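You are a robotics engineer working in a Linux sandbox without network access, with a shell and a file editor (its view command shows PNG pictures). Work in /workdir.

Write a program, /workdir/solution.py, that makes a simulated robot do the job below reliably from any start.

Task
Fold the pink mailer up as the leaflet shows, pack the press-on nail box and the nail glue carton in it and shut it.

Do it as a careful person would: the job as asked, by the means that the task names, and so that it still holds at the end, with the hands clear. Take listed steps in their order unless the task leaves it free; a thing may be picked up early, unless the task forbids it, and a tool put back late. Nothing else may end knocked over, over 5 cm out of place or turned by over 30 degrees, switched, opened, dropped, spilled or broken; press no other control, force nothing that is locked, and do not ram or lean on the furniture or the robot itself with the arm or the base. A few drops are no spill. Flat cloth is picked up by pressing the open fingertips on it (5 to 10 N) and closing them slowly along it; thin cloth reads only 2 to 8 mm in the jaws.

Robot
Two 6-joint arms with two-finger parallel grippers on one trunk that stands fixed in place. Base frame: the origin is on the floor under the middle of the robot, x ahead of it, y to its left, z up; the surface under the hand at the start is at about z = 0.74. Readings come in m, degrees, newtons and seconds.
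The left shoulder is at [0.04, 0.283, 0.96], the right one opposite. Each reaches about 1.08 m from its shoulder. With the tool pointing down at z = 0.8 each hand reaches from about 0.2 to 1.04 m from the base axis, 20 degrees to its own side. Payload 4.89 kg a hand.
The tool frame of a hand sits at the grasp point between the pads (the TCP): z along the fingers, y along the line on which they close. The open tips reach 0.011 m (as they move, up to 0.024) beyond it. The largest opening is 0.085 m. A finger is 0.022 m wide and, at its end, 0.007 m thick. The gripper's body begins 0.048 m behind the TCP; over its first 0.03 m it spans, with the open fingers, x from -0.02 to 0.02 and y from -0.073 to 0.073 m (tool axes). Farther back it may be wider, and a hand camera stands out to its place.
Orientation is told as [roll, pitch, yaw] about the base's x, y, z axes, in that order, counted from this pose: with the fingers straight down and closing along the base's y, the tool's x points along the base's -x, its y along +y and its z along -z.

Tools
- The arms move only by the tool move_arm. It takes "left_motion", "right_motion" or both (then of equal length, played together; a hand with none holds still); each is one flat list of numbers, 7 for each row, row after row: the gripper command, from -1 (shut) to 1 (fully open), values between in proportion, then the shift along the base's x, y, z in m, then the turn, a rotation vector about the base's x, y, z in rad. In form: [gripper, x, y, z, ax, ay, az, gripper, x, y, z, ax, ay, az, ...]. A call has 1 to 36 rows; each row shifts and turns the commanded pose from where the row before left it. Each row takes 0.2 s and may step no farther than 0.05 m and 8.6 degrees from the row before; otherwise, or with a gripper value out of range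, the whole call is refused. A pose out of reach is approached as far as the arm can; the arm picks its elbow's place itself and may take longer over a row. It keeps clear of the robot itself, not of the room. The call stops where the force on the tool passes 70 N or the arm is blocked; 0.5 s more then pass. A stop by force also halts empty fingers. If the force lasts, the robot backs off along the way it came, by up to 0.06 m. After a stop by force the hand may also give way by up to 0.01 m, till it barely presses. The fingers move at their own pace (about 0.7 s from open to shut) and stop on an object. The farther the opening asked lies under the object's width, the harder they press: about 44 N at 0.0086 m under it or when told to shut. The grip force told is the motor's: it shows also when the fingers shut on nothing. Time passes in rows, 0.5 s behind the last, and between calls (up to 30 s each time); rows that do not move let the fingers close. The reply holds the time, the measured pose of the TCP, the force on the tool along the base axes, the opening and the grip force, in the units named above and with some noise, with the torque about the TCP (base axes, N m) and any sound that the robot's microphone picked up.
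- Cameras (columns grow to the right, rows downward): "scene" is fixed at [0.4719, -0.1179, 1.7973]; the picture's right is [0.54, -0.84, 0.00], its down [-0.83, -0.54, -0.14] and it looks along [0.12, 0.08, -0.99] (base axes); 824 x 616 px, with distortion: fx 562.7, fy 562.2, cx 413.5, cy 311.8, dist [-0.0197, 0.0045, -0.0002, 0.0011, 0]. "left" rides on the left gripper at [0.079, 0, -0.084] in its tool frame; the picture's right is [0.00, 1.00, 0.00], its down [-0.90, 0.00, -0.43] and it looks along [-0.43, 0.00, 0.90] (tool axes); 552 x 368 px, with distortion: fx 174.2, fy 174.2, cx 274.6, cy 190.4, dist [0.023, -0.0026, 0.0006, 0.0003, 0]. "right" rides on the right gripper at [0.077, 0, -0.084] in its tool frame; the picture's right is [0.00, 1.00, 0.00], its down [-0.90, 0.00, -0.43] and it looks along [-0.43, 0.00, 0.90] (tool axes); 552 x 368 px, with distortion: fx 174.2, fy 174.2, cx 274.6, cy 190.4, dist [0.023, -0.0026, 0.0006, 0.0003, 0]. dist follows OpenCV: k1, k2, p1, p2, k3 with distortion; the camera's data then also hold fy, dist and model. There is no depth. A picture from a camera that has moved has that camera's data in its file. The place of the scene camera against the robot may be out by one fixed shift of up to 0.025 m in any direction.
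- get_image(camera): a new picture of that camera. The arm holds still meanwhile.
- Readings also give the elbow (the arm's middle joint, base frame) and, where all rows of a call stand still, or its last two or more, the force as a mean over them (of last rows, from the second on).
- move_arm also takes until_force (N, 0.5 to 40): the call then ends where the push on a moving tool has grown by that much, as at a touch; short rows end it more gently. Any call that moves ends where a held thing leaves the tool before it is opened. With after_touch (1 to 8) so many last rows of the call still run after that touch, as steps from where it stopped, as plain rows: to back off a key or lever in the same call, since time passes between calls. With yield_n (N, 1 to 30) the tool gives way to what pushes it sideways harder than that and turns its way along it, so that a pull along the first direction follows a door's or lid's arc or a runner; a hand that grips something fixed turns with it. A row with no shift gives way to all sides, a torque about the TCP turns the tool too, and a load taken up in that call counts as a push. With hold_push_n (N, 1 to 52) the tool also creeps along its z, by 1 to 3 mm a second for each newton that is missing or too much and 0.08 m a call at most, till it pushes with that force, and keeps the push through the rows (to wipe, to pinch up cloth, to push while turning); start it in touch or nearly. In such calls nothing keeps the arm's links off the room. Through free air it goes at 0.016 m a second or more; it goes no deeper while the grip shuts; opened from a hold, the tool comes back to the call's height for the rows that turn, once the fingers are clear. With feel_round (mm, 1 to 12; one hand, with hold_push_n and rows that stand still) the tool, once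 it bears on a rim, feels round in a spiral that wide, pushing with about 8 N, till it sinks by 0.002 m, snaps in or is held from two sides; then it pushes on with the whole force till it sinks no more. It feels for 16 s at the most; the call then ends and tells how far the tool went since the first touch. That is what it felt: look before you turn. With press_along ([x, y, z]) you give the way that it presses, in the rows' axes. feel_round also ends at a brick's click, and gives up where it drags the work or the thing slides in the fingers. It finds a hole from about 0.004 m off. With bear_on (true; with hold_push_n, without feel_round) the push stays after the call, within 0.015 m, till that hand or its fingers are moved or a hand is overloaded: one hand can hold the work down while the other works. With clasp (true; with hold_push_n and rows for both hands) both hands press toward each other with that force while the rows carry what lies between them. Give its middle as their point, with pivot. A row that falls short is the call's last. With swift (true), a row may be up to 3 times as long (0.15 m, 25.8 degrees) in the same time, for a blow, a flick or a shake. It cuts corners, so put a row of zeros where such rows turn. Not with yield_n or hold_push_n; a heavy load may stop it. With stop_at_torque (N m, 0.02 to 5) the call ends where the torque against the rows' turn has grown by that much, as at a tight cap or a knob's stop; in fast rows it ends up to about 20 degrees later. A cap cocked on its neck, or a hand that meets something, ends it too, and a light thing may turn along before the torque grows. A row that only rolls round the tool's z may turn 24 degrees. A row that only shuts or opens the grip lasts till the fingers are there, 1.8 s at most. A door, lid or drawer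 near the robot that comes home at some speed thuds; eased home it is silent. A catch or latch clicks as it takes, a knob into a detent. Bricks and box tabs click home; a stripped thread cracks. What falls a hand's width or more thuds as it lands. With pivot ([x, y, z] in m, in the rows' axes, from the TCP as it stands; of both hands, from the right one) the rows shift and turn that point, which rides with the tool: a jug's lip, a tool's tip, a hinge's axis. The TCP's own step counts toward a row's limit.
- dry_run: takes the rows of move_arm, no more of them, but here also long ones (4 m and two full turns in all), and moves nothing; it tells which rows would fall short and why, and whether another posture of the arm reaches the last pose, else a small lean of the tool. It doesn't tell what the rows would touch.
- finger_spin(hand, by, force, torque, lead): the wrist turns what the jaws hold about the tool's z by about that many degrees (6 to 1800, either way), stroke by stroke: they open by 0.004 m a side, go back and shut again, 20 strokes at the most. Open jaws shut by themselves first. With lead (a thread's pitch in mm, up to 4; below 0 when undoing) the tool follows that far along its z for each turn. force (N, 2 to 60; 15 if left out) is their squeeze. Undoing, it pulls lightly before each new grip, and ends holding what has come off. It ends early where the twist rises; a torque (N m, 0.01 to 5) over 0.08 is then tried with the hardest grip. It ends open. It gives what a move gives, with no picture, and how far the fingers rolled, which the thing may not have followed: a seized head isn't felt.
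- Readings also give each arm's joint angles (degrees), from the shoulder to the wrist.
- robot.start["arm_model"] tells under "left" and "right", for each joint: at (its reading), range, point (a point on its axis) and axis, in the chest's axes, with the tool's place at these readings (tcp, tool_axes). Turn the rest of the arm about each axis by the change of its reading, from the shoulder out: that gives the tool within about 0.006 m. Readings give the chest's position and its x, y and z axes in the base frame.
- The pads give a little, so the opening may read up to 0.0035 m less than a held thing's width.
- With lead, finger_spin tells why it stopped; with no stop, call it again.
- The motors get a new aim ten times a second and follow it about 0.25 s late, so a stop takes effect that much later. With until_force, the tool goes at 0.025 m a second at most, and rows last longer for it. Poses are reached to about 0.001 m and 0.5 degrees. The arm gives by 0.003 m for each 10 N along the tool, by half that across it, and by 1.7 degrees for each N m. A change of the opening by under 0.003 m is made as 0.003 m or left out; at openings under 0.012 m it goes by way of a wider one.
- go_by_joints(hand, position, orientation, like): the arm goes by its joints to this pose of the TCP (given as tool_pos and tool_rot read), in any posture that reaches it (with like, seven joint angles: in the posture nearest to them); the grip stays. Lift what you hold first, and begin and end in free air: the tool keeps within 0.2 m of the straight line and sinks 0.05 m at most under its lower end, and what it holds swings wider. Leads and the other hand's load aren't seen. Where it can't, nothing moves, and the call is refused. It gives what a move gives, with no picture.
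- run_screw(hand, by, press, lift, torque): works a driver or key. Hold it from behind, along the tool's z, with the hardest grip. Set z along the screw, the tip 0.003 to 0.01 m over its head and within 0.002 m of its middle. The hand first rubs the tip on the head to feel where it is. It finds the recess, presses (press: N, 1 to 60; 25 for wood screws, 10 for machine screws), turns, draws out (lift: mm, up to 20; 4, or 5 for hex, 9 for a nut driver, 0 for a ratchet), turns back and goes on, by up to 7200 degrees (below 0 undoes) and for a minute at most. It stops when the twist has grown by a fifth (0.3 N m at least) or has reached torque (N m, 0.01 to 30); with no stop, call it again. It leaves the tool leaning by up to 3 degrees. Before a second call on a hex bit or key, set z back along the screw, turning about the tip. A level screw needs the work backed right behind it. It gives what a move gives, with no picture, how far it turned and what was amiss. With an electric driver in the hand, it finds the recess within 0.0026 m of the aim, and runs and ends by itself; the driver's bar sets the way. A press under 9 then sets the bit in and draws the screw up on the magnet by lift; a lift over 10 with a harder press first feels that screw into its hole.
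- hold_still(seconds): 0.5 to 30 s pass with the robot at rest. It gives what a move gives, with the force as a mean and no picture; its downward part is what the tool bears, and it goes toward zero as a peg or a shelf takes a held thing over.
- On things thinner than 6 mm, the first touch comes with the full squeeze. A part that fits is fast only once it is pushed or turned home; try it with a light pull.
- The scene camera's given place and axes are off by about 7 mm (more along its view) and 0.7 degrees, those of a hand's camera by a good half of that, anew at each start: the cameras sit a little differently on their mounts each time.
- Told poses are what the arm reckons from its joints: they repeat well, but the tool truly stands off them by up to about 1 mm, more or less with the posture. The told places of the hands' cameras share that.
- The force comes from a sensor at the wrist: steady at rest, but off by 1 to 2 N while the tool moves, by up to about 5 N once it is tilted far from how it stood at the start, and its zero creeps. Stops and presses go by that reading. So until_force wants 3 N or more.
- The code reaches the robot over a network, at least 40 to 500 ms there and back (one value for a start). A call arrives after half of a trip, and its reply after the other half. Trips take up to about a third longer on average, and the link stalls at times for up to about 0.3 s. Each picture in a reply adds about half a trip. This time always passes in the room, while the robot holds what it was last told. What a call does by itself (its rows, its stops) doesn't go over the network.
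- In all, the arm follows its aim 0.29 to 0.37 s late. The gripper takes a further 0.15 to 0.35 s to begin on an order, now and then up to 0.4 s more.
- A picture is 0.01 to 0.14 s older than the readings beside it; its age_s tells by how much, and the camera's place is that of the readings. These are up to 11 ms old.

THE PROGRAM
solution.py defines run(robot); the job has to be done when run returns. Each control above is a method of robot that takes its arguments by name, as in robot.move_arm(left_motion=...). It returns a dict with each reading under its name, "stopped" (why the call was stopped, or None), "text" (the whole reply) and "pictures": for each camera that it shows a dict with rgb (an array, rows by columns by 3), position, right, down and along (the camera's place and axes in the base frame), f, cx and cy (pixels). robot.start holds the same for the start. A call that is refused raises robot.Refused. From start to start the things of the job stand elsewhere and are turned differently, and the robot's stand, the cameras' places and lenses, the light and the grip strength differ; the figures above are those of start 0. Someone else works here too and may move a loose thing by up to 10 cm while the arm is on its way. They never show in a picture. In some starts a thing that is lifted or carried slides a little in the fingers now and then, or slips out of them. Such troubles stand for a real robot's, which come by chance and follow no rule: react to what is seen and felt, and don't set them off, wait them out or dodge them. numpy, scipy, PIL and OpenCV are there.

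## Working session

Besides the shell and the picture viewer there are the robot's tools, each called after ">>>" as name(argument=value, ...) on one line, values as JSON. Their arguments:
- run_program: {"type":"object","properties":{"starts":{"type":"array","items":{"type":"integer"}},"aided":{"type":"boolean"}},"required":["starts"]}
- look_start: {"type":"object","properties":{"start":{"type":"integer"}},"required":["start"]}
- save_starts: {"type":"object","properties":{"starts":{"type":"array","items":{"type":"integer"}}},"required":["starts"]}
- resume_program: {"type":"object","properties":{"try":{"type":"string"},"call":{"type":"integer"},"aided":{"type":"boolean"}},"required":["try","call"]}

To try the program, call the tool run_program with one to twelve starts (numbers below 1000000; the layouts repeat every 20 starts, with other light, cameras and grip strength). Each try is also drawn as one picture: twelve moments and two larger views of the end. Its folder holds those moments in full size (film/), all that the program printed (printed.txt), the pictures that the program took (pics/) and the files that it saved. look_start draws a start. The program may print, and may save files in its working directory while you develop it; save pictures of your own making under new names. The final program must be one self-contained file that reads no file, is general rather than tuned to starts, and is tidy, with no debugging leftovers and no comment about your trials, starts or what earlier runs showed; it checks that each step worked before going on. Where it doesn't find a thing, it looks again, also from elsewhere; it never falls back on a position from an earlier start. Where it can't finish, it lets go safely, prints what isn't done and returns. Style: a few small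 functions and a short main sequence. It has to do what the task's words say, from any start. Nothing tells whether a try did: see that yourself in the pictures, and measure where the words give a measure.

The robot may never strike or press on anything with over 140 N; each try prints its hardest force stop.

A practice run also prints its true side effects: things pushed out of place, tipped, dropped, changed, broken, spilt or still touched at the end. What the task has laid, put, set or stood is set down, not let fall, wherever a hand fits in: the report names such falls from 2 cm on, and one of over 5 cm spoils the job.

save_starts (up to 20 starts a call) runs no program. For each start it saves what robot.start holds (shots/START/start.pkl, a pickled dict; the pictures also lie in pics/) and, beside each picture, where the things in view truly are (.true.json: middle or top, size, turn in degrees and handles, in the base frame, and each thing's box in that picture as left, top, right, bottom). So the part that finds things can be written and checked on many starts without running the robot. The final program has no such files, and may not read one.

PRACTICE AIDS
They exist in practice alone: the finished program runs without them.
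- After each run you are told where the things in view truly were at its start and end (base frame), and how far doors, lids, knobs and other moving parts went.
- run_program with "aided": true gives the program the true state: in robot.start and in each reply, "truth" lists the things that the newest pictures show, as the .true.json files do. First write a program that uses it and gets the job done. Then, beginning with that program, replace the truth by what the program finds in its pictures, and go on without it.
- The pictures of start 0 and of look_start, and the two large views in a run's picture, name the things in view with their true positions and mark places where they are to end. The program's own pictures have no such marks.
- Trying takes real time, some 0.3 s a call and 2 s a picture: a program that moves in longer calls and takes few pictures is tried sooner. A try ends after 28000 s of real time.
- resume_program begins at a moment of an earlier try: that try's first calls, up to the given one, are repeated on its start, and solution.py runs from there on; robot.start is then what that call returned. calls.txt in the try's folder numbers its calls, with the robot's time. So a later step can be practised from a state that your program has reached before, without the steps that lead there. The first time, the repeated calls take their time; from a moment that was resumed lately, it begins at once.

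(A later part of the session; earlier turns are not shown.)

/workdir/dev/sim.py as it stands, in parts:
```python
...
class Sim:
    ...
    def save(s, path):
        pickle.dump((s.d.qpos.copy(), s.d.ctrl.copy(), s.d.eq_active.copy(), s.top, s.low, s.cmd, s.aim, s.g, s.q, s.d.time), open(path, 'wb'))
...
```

View /workdir/view/tray039.png

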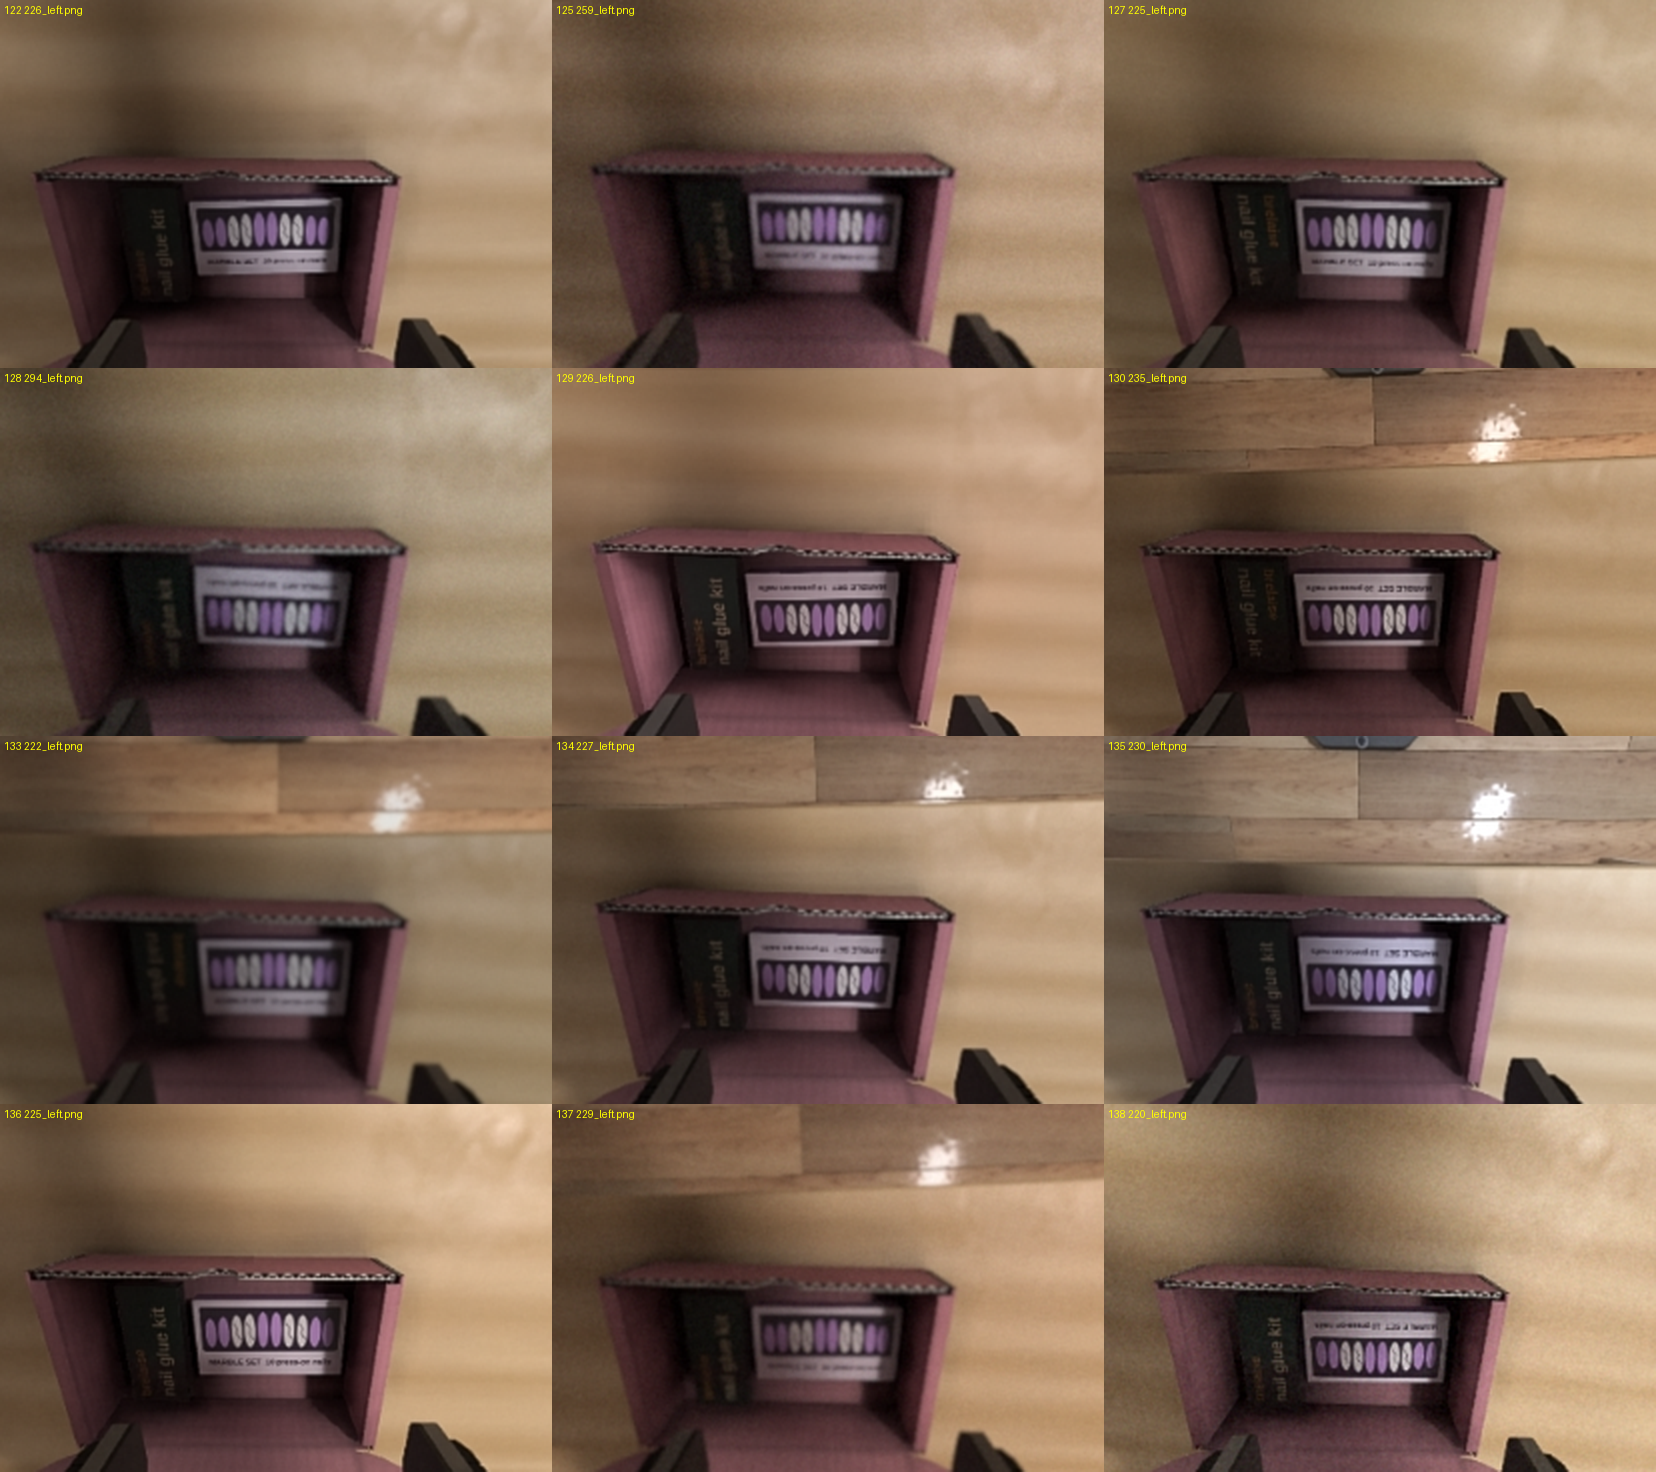

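View /workdir/view/end039.png

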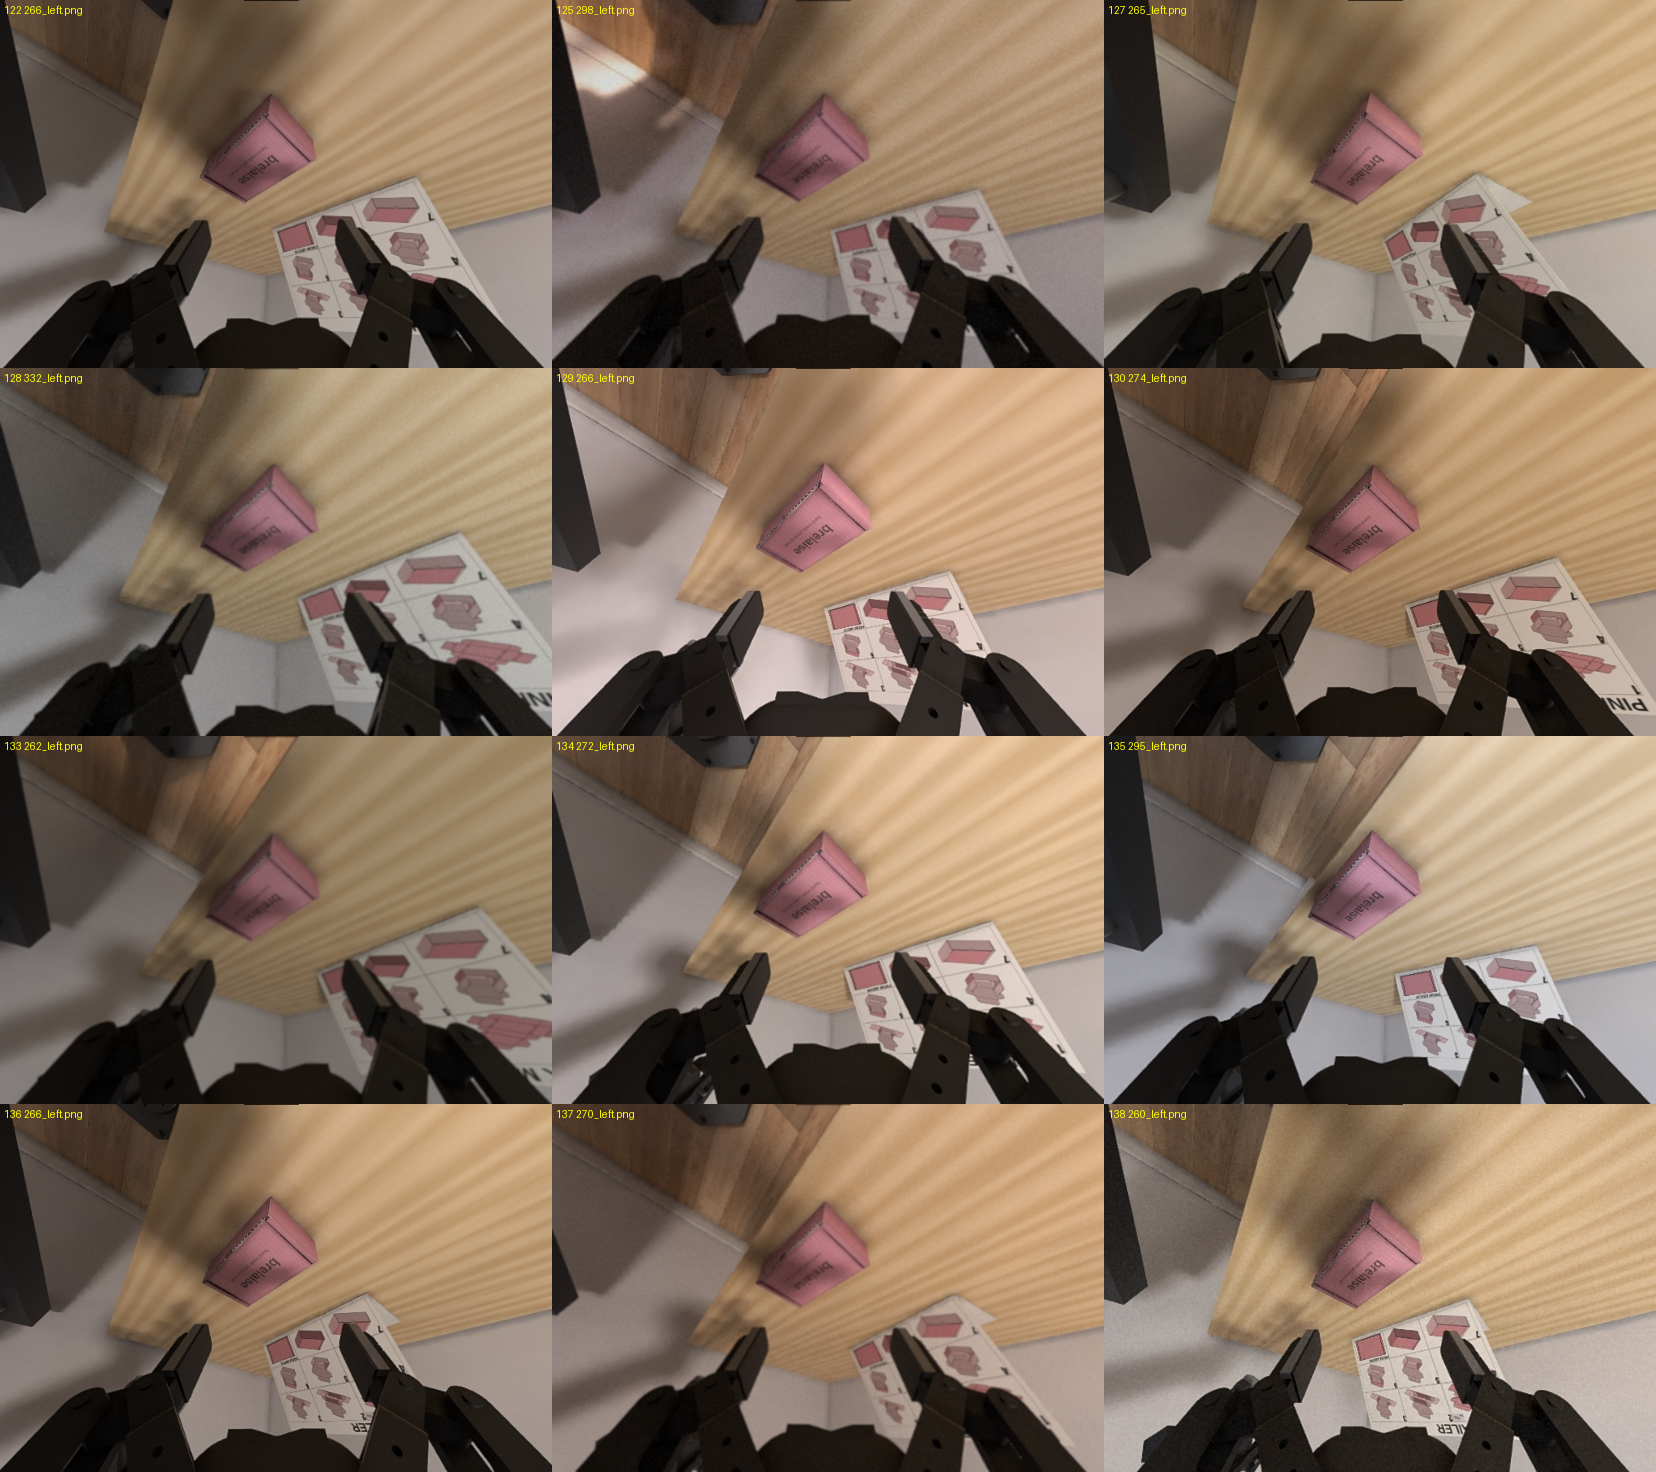

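```bash
cd /workdir; wc -l solution.py; grep -n "^def " solution.py | tail -45; sed -n '/^def lock_side/,$p' solution.py | tail -230
```

```text
1018 solution.py
474:def feel_edge(job, side, angle, under):
484:def prise_front(job, side):
493:def raise_front(job):
513:def on_front(angle, r=25, gap=0, roll=0, pivot=190, lift=0):
520:def check_front(job, side):
525:def take_front(job, side, angle):
530:def leave_front(job, side, angle):
534:def carry(job, side, x, yaw):
545:def centre(job):
553:def raise_back(job):
583:def bend_front(job):
599:def fold_ear(job, side, end, wall, last=166):
612:def fold_ears(job, side):
624:def inner_wall(outer, fold, along):
632:def under_side(outer, fold=0, clear=0):
638:def round_side(fold, height=22, extra=1):
645:def astride(outer):
650:def on_ears(wall, dz):
656:def get_under_side(job, side, wall, pivot):
667:def curl_side(job, side, fold):
677:def press_ridge(job, side, outer):
690:def lock_side(job, side, fold):
715:def upright(side):
721:def press_home(job, side):
728:def roll_side(job, side):
776:def lid_angle(job):
781:def on_lid(lid, r, w, front=0):
786:def lean_lid(job):
797:def on_mailer(job, side, place):
803:def in_tray(job, side, place):
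807:def seek_good(job, side):
819:def fetch(job, side):
841:def check_good(job, side):
846:def put_in(job, side):
864:def pack(job, side):
883:def fold_wing(job, side):
899:def open_lid(job, side):
909:def fold_tuck(job, side):
921:def close_lid(job, side):
939:def shut(job):
957:def press_lid(job):
966:def lacking(job):
982:def back_off(job):
992:def work(job):
1009:def run(robot):
        return beside(on_lid(lid, 88, 55), (-cos(lid), 0, -sin(lid)), clear, out=8)
    take_front(job, 1, 89)
    way = [pose(-15, 90, 170, out=8), at(0, 22)]+[at(t) for t in (-10, -20, -30, -40, -40, -20)]
    job.go({-1: way+[at(-5, 10), pose(-15, 110, 180, out=8)]}, step=25)
    leave_front(job, 1, 89)
    return {'lid': -11}


def on_mailer(job, side, place):
    """A good's x, y and yaw as this hand's u, w and spin."""
    origin, axes = job.frame(side)
    return np.array([*(place[:2]-origin[:2]) @ axes[:2, :2], (side*(place[2]-job.state['yaw'])+90) % 180-90])


def in_tray(job, side, place):
    return np.all(abs(on_mailer(job, side, place)[:2]) < (50, 85))


def seek_good(job, side):
    """Where this side's good lies outside the mailer; looks from above its last place, then round about."""
    u, w, _ = on_mailer(job, side, job.goods[side])
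    for u, w in ((u+10, max(w, 190)), (-60, 170), (60, 330), (-110, 60)):
        job.go({side: [pose(u, w, 240, gap=85)]})
        place = spot_good([job.picture(side)], job.state, side, job.frame(side)[0][:2], 520)
        if place is not None and not in_tray(job, side, place):
            job.goods[side] = place
            return on_mailer(job, side, place)
    return None


def fetch(job, side):
    """Takes the good by its long sides, once a close look shows it still between the fingers."""
    def at(z, gap):
        return gripping(pose(u, w, z, spin=spin, gap=width), gap)
    width = GOODS[side].width
    for height in (42, 55, 75, 100):
        u, w, spin = aim = on_mailer(job, side, job.goods[side])
        job.go({side: at(100, 80)+at(height, 80)})
        place = spot_good([job.picture(side)], job.state, side, job.goods[side][:2], 130)
        if place is None:
            continue
        job.goods[side] = place
        u, w, spin = on_mailer(job, side, place)
        spin = aim[2]+(spin-aim[2]+90) % 180-90
        if np.linalg.norm([u, w, spin]-aim) < 20:
            job.go({side: at(32, 80)+at(9, 80)*2+at(9, width-4)*6})
            check_good(job, side)
            job.go({side: at(30, width-4)+at(110, width-4)})
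            return
    raise Setback(f'the {GOODS[side].name} is not where it was')


def check_good(job, side):
    if not -2.5 < job.opening(side)-GOODS[side].width < 3:
        raise Setback(f'the {GOODS[side].name} is not in the jaws')


def put_in(job, side):
    """Brings the good over the tray, allows for how it now sits in the fingers, and sets it down."""
    def at(z, wider=-4, nearer=0):
        return gripping(pose(u-nearer, w, 12+good.drop+z, spin=good.spin, out=good.out, gap=good.width), good.width+wider)
    good = GOODS[side]
    u, w = good.to
    check_good(job, side)
    job.go({side: [pose(-15, 190, 115, spin=good.spin, gap=good.width-4)]})
    check_good(job, side)
    job.go({side: at(85, nearer=8)+at(62)})
    check_good(job, side)
    place = spot_good([job.picture(side)], job.state, side, job.measured(side)[0][:2], 30, 82+good.drop)
    if place is not None:
        u, w = good.to-np.clip(on_mailer(job, side, place)[:2]-good.to, -15, 15)*abs(np.array([cos(good.spin), sin(good.spin)]))
    job.go({side: at(58)+at(20)+at(0)*2}, step=8)
    job.go({side: at(0, 7)*4+at(30, 7)+at(110, 7, 15)}, step=25)


def pack(job, side):
    """Puts this side's good into the tray and looks whether it lies there."""
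    found = seek_good(job, side)
    if found is not None:
        u, w, _ = found
        too_near = (200 if u > -10 else 150 if u > -120 else 0)-abs(w)
        if too_near > 0:  # no room for the hand beside the mailer
            job.home[1] = job.state['y']-side*np.sign(w)*(too_near+15)
            return centre(job)
        fetch(job, side)
        put_in(job, side)
    job.go({side: [pose(-15, GOODS[side].to[1], 150, gap=85)]})
    place = spot_good([job.picture(side)], job.state, side, job.frame(side)[0][:2], 70, 20, True)
    job.packed[side] = place is not None and in_tray(job, side, place)
    return {}


# ---------------------------------------------------------------- shutting

def fold_wing(job, side):
    """Holds the lid with one hand and bends its wing right over with the other."""
    def grip(gap, r=91):
        return pose(*on_lid(lid, r, -25), back=-lid, spin=-90, gap=gap)
    def at(angle, s=36, clear=0):
        point, normal = on_lid(lid, 60, 82+s*cos(angle), s*sin(angle)), [cos(angle)*cos(lid), sin(angle), cos(angle)*sin(lid)]
        return beside(point, normal, clear, out=62, back=-lid, swing=np.interp(angle, (0, 120), (6, -16)))
    lid, ready = lid_angle(job), pose(40, 215, 150, out=50)
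    job.go({-side: [pose(20, 90, 260, spin=-70, gap=50), grip(50, 185)], side: [pose(-10, 200, 200, out=35), ready]})
    job.go({-side: [grip(50, 120)]+[grip(gap) for gap in (40, 20, 0, 0, 0, 0, 0)], side: [ready]*2+[raised(at(0, clear=12), 0, 40)]})
    job.go({side: [at(0, clear=12)]+[at(t) for t in range(0, 180, 15)]+[at(177, 38, -3)]*3}, step=25)
    job.go({side: [at(160), at(135), at(110), at(90, clear=10), pose(0, 190, 160, out=40)]}, step=30)
    job.go({-side: [grip(30)]*4+[grip(30, 185), pose(20, 90, 260, spin=-70, gap=30)]})
    return {('wing', side): 92}


def open_lid(job, side):
    """Lifts a half-shut lid by its tuck flap, until it stays about upright."""
    def under(lid, w=56, clear=0):
        point, normal = on_lid(lid, 104.6+24*cos(tuck), w, 24*sin(tuck)), (-cos(lid+tuck), 0, -sin(lid+tuck))
        return beside(point, normal, clear, out=62)
    lid, tuck = lid_angle(job), job.state['tuck']
    job.go({side: [pose(-40, 190, 170, out=45), under(lid, 130, 12), under(lid, 56, 12)]})
    job.go({side: [under(t) for t in (*np.linspace(lid, -25, 10), -25, -10)]+[under(0, 56, 10), under(0, 130, 10)]}, step=20)


def fold_tuck(job, side):
    """Pinches the tuck flap and bends it as far as its crease goes."""
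    def at(lid, tuck, gap=0):
        return pose(*on_lid(lid, 104.6+16*cos(tuck), 20, 16*sin(tuck)), out=28, back=-lid-tuck, spin=-90, gap=gap)
    lid, tuck = lid_angle(job), job.state['tuck']
    way = [pose(20, 130, 260, out=25, spin=-70, gap=60), raised(at(lid, tuck, 60), 0, 70)]
    job.go({side: way+[at(lid, tuck, gap) for gap in (60, 40, 20, 0, 0, 0, 0, 0)]})
    job.go({side: [at(min(lid, 70-t), t) for t in (*np.linspace(tuck, 110, 14), 110)]})
    job.go({side: [at(-40+60*k, 110-61*k) for k in (*np.linspace(0, 1, 13), 1)]})
    job.go({side: [at(10, 54)]+[at(3, 57, gap) for gap in (0, 26, 26, 26, 26)]+[raised(at(3, 57, 26), 0, 60)]})


def close_lid(job, side):
    """With one finger on the lid and one on the tuck flap, guides the flap in behind the front wall; presses the lid home."""
    def corner(lid, tuck):
        rear = on_lid(lid, 80, -40, -1.5)
        front = on_lid(lid, 104.6+31*cos(tuck)+1.5*sin(tuck), -40, 31*sin(tuck)-1.5*cos(tuck))
        du, _, dz = rear-front
        return pose(*(rear+front)/2, back=-np.degrees(np.arctan2(dz, du)), spin=-90, gap=np.hypot(du, dz))
    def top(lid, gap, lean=0, r=80):
        return pose(*on_lid(lid, r, -40, -1.5), back=lean, spin=-90, gap=gap, y=gap/2)
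    start = top(min(lid_angle(job), 24)-5, 52, 30)
    job.go({side: [pose(-10, 20, 255, spin=-90, back=15, gap=52), raised(start, 0, 45)]})
    bends = (24, 60), (24, 63), (30, 71), (36, 80), (42, 89), (48, 99), (53, 108), (57, 114), (61, 116)
    job.go({side: [start]+[corner(*bend) for bend in bends]}, step=12)
    job.go({side: [corner(65, 115), corner(69, 110), corner(69, 110), top(71, 48, -8)]+[top(t, 48) for t in (74, 82, 88, 88)]}, step=12)
    job.go({side: [top(88, gap, r=82) for gap in (58, 68, 78, 85, 85, 85)]+[top(t, 85, r=82) for t in (90, 92, 94, 96, 96)]}, step=12)
    job.go({side: [top(88, 85), raised(top(88, 85), 70), pose(-40, 90, 190, gap=85, spin=-60)]})


def shut(job):
    """Folds the tuck flap and closes the lid. The nearer hand holds the tray, as its wrist then stays well off the table."""
    side = 1 if job.state['y'] < job.state['x']*sin(job.state['yaw']) else -1
    hold, away = beside((-1, 88.7, 61.2), (0, 0, 1), out=78, spin=90, gap=85), pose(-10, 200, 170, out=35, spin=45, gap=85)
    job.go({-side: [away, raised(hold, 25, 40)]})
    pin(job, -side, hold, 25)
    if lid_angle(job)+job.state['tuck'] > 68:
        open_lid(job, side)
        look(job, {'lid': -8, 'tuck': 35}, [side])
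    if lid_angle(job)+job.state['tuck'] > 75:
        raise Setback('the lid did not come up')
    fold_tuck(job, side)
    look(job, {'lid': 3, 'tuck': 57}, [side])
    close_lid(job, side)
    job.go({-side: unpin(hold)+[raised(hold, 25, 40), away]})
    return {'lid': 91, 'tuck': 88}


def press_lid(job):
    """Presses on a lid that is tucked in but does not look quite flat."""
    job.go({1: [pose(-35, 40, 150)]})
    job.go({1: [pose(-35, 40, z) for z in (100, 56, 56, 56, 100, 150)]}, step=10)
    return {'lid': 91}


# ---------------------------------------------------------------- the order of the work

def lacking(job):
    """The steps that the mailer still lacks, in the leaflet's order."""
    state, near = job.state, 1 if job.state['y'] > 0 else -1
    loose, empty, lid = not any(job.locked.values()), not all(job.packed.values()), lid_angle(job)
    astray = np.linalg.norm(job.home-[state['x'], state['y']]) > 35 or abs(state['yaw']) > 9
    steps = [(loose and state['front'] < 38, raise_front), (loose and state['back'] < 42, raise_back)]
    steps += [(empty and astray, centre), (loose and state['front'] < 59, bend_front)]
    steps += [(loose and min(state['front ear', s], state['back ear', s]) < 66 and state['outer', s] < 25, fold_ears, s)
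              for s in (-near, near)]
    steps += [(not job.locked[s], press_home if state['outer', s] > 80 else roll_side, s) for s in (near, -near)]
    steps += [(empty and lid > -6, lean_lid)]+[(not job.packed[s], pack, s) for s in (-1, 1)]
    steps += [(state['wing', s] < 80 and state['tuck'] < 25 and lid < 30, fold_wing, s) for s in HANDS]
    steps += [(lid < 68, shut), (lid < 87, press_lid)]
    return [step[1:] for step in steps if step[0]]


def back_off(job):
    """Opens both hands and draws them away, along the fingers and upward."""
    for s in HANDS:
        job.settle(s)
    ways = {s: gripping(job.held(s), *[min(85, job.opening(s)+20)]*4) for s in HANDS}
    for s, way in ways.items():
        with suppress(Setback, job.robot.Refused):
            job.go({s: way+[raised(way[0], 10, 50), raised(way[0], 90, 60)]})


def work(job):
    """Takes step after step and looks at what each did; a step that only eases the later ones may be given up."""
    tries, easing = Counter(), {centre: 4, bend_front: 2, lean_lid: 2, press_lid: 1}
    while steps := [step for step in lacking(job) if tries[step] < easing.get(step[0], np.inf)]:
        action, *side = step = steps[0]
        if tries[step] == 6:
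            raise Setback(f'{action.__name__} did not work')
        tries[step] += 1
        try:
            hoped = action(job, *side)
        except Setback as setback:
            print(f'{action.__name__}: {setback}')
            back_off(job)
            hoped = {}
        look(job, hoped)


def run(robot):
    job = Job(robot)
    try:
        survey(job)
        work(job)
        print('The mailer is folded, packed and shut.')
    except (Setback, robot.Refused) as setback:
        back_off(job)
        undone = ['all'] if job.home is None else [step[0].__name__ for step in lacking(job)]
        print(f'Gave up: {setback}. Not done:', ', '.join(undone))
```

```bash
cd /workdir; ls runs/039_start135; sed -n '255,300p' runs/039_start135/calls.txt | cut -c1-170; echo; sed -n '255,275p' runs/039_start134/calls.txt | cut -c1-170; grep -il thud runs/039_start*/*.txt
```

```text
calls.txt
film
film.png
pics
printed.txt
solution.py
```

```bash
cd /workdir; wc -l runs/039_start*/calls.txt; head -c 600 runs/039_start135/calls.txt; echo ...; tail -c 1500 runs/039_start135/calls.txt; for d in runs/039_start*; do echo $d: $(cat $d/printed.txt); done
```

```text
  224 runs/039_start122/calls.txt
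  254 runs/039_start125/calls.txt
  222 runs/039_start127/calls.txt
  286 runs/039_start128/calls.txt
  224 runs/039_start129/calls.txt
  230 runs/039_start130/calls.txt
  221 runs/039_start133/calls.txt
  229 runs/039_start134/calls.txt
  252 runs/039_start135/calls.txt
  223 runs/039_start136/calls.txt
  225 runs/039_start137/calls.txt
  221 runs/039_start138/calls.txt
 2811 total
1 1.8 s move_arm
2 1.9 s get_image
3 2.2 s get_image
4 6.4 s move_arm
5 6.6 s get_image
6 6.9 s get_image
7 10.0 s move_arm
8 10.2 s get_image
9 10.5 s get_image
10 14.5 s move_arm
11 16.1 s move_arm
12 18.1 s move_arm
13 19.5 s move_arm
14 22.2 s move_arm
15 24.4 s move_arm
16 25.8 s move_arm
17 27.6 s move_arm
18 29.0 s move_arm
19 30.4 s move_arm
20 34.9 s move_arm
21 36.5 s move_arm
22 37.9 s move_arm
23 39.7 s move_arm
24 41.1 s move_arm
25 42.5 s move_arm
26 46.9 s move_arm
27 48.5 s move_arm
28 49.9 s move_arm
29 51.7 s move_arm
30 53.1 s move_arm
31 54.5 s move_arm
32 59.5 s move_arm
3...
.8 s move_arm
183 414.0 s get_image
184 417.7 s move_arm
185 419.1 s move_arm
186 423.3 s move_arm
187 425.1 s move_arm
188 425.3 s get_image
189 428.2 s move_arm
190 431.5 s move_arm
191 434.5 s move_arm
192 434.7 s get_image
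193 437.0 s move_arm
194 437.2 s get_image
195 437.5 s get_image
196 441.6 s move_arm
197 445.2 s move_arm
198 449.4 s move_arm
199 452.1 s move_arm
200 456.4 s move_arm
201 458.6 s move_arm
202 458.8 s get_image
203 459.1 s get_image
204 464.0 s move_arm
205 468.5 s move_arm
206 472.7 s move_arm
207 475.4 s move_arm
208 479.4 s move_arm
209 481.6 s move_arm
210 481.8 s get_image
211 482.1 s get_image
212 488.9 s move_arm
213 490.5 s move_arm
214 492.3 s move_arm
215 496.7 s move_arm
216 502.3 s move_arm
217 505.9 s move_arm
218 508.9 s move_arm
219 512.4 s move_arm
220 512.5 s get_image
221 515.7 s move_arm
222 520.9 s move_arm
223 521.9 s move_arm
224 525.1 s move_arm
225 528.1 s move_arm
226 530.3 s move_arm
227 533.7 s move_arm
228 536.9 s move_arm
229 537.0 s get_image
230 537.4 s get_image
231 543.4 s move_arm
232 545.0 s move_arm
233 546.8 s move_arm
234 550.2 s move_arm
235 554.9 s move_arm
236 557.5 s move_arm
237 557.6 s get_image
238 563.5 s move_arm
239 567.3 s move_arm
240 570.9 s move_arm
241 573.7 s move_arm
242 576.4 s move_arm
243 576.6 s get_image
244 579.8 s move_arm
245 584.8 s move_arm
246 588.0 s move_arm
247 591.0 s move_arm
248 593.3 s move_arm
249 596.5 s move_arm
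250 599.7 s move_arm
251 599.9 s get_image
252 600.1 s get_image
runs/039_start122: The mailer is folded, packed and shut.
runs/039_start125: The mailer is folded, packed and shut.
runs/039_start127: The mailer is folded, packed and shut.
runs/039_start128: The mailer is folded, packed and shut.
runs/039_start129: The mailer is folded, packed and shut.
runs/039_start130: The mailer is folded, packed and shut.
runs/039_start133: The mailer is folded, packed and shut.
runs/039_start134: The mailer is folded, packed and shut.
runs/039_start135: The mailer is folded, packed and shut.
runs/039_start136: The mailer is folded, packed and shut.
runs/039_start137: The mailer is folded, packed and shut.
runs/039_start138: The mailer is folded, packed and shut.
```

```bash
cd /workdir; cat > dev/sheet039b.py <<'E'
from PIL import Image, ImageDraw
L=[(135,'271_left'),(135,'272_right'),(135,'280_right'),
   (134,'266_left'),(134,'267_right'),(134,'273_right'),
   (125,'192_left'),(125,'193_right'),(125,'221_right'),
   (128,'045_left'),(128,'227_left'),(128,'228_right')]
W,H=552,368
S=Image.new('RGB',(W*3,H*4))
for i,(s,n) in enumerate(L):
    im=Image.open(f'runs/039_start{s}/pics/{n}.png').convert('RGB').crop((138,60,414,244)).resize((W,H),Image.LANCZOS)
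    ImageDraw.Draw(im).text((4,4),f'{s} {n}',fill=(255,255,0))
    S.paste(im,((i%3)*W,(i//3)*H))
S.save('view/rep039.png')
E
python3 dev/sheet039b.py
```

```text
(no output)
```

View /workdir/view/rep039.png

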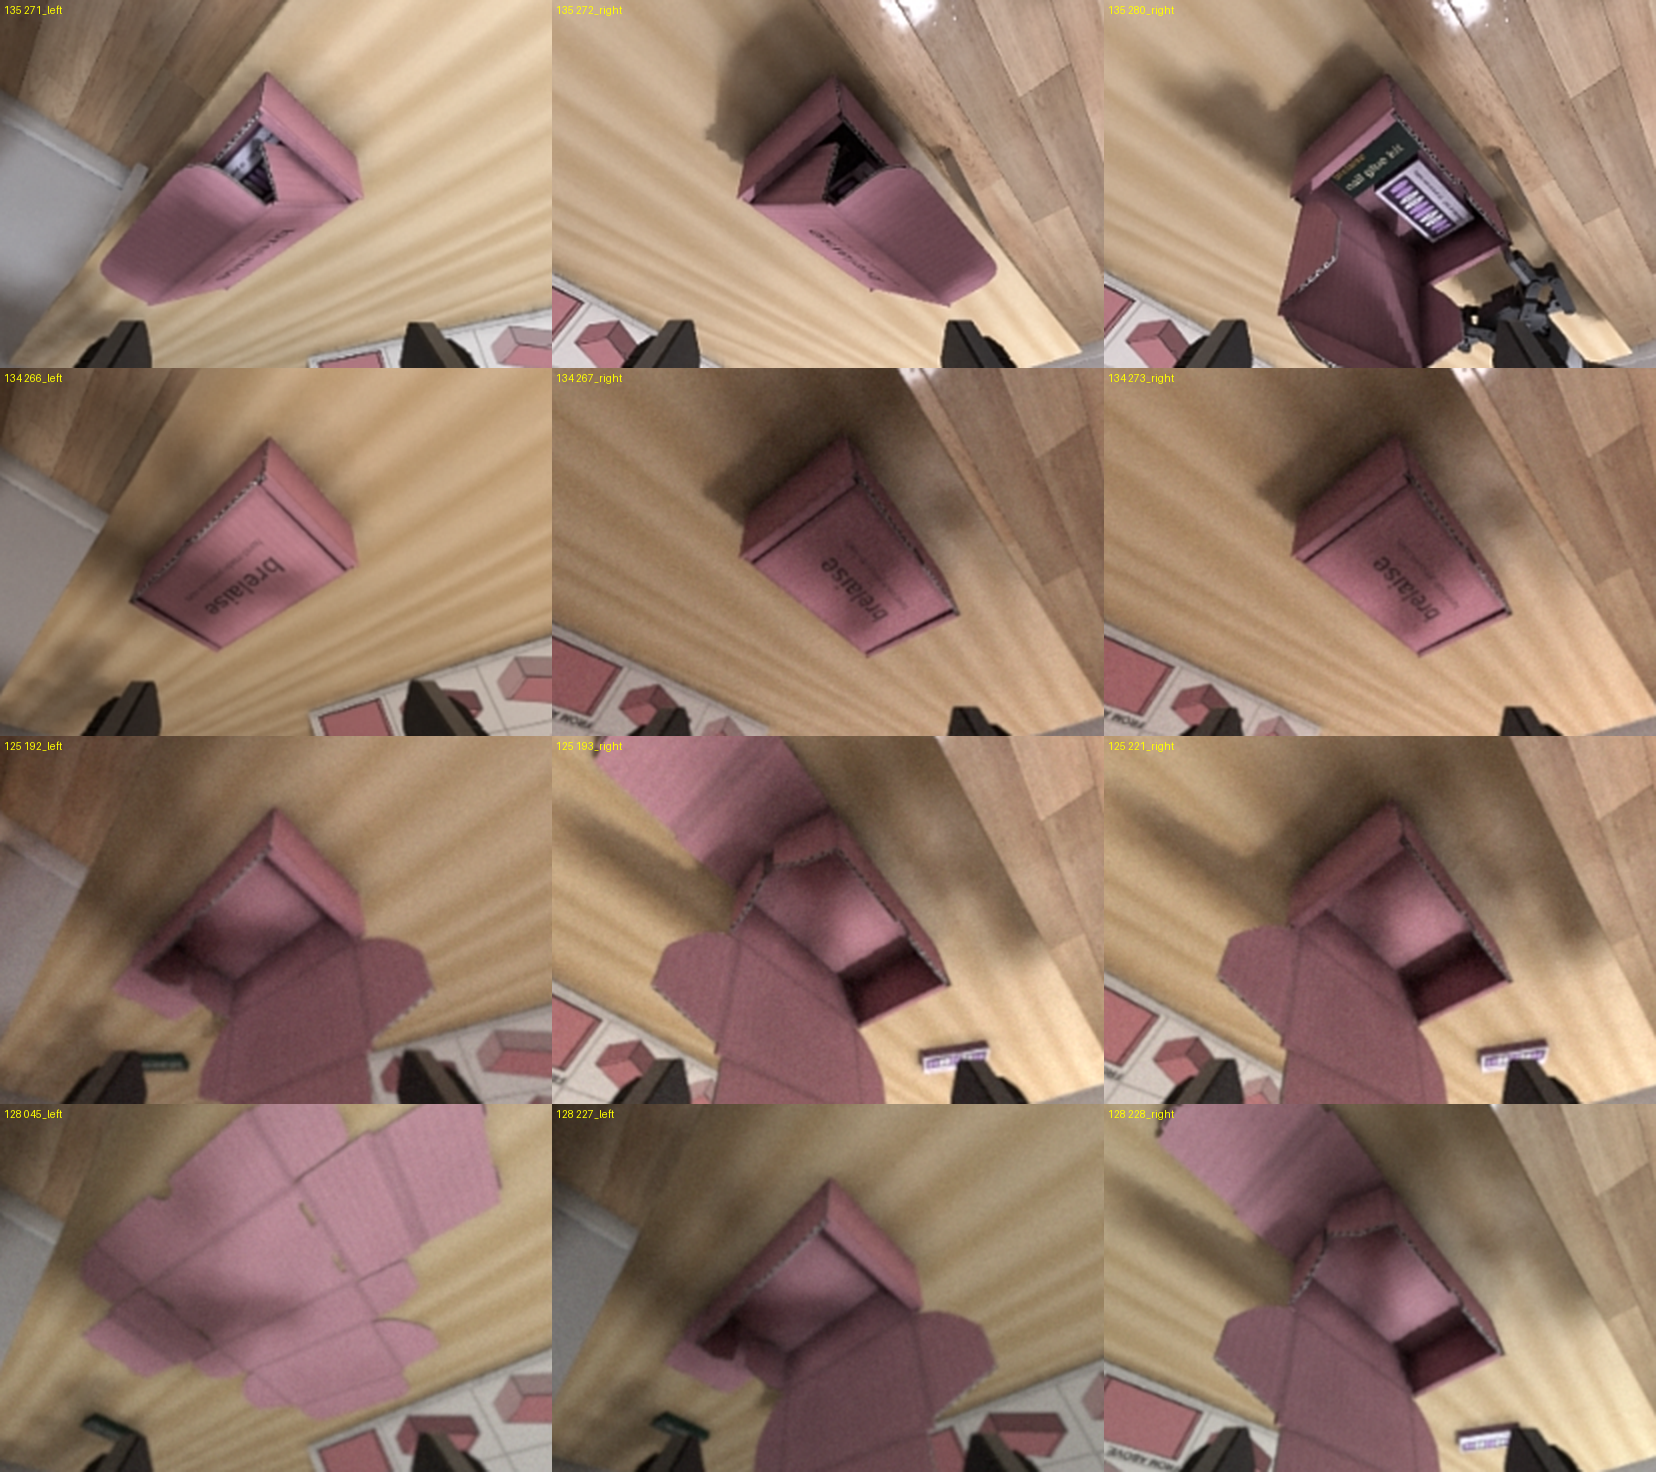

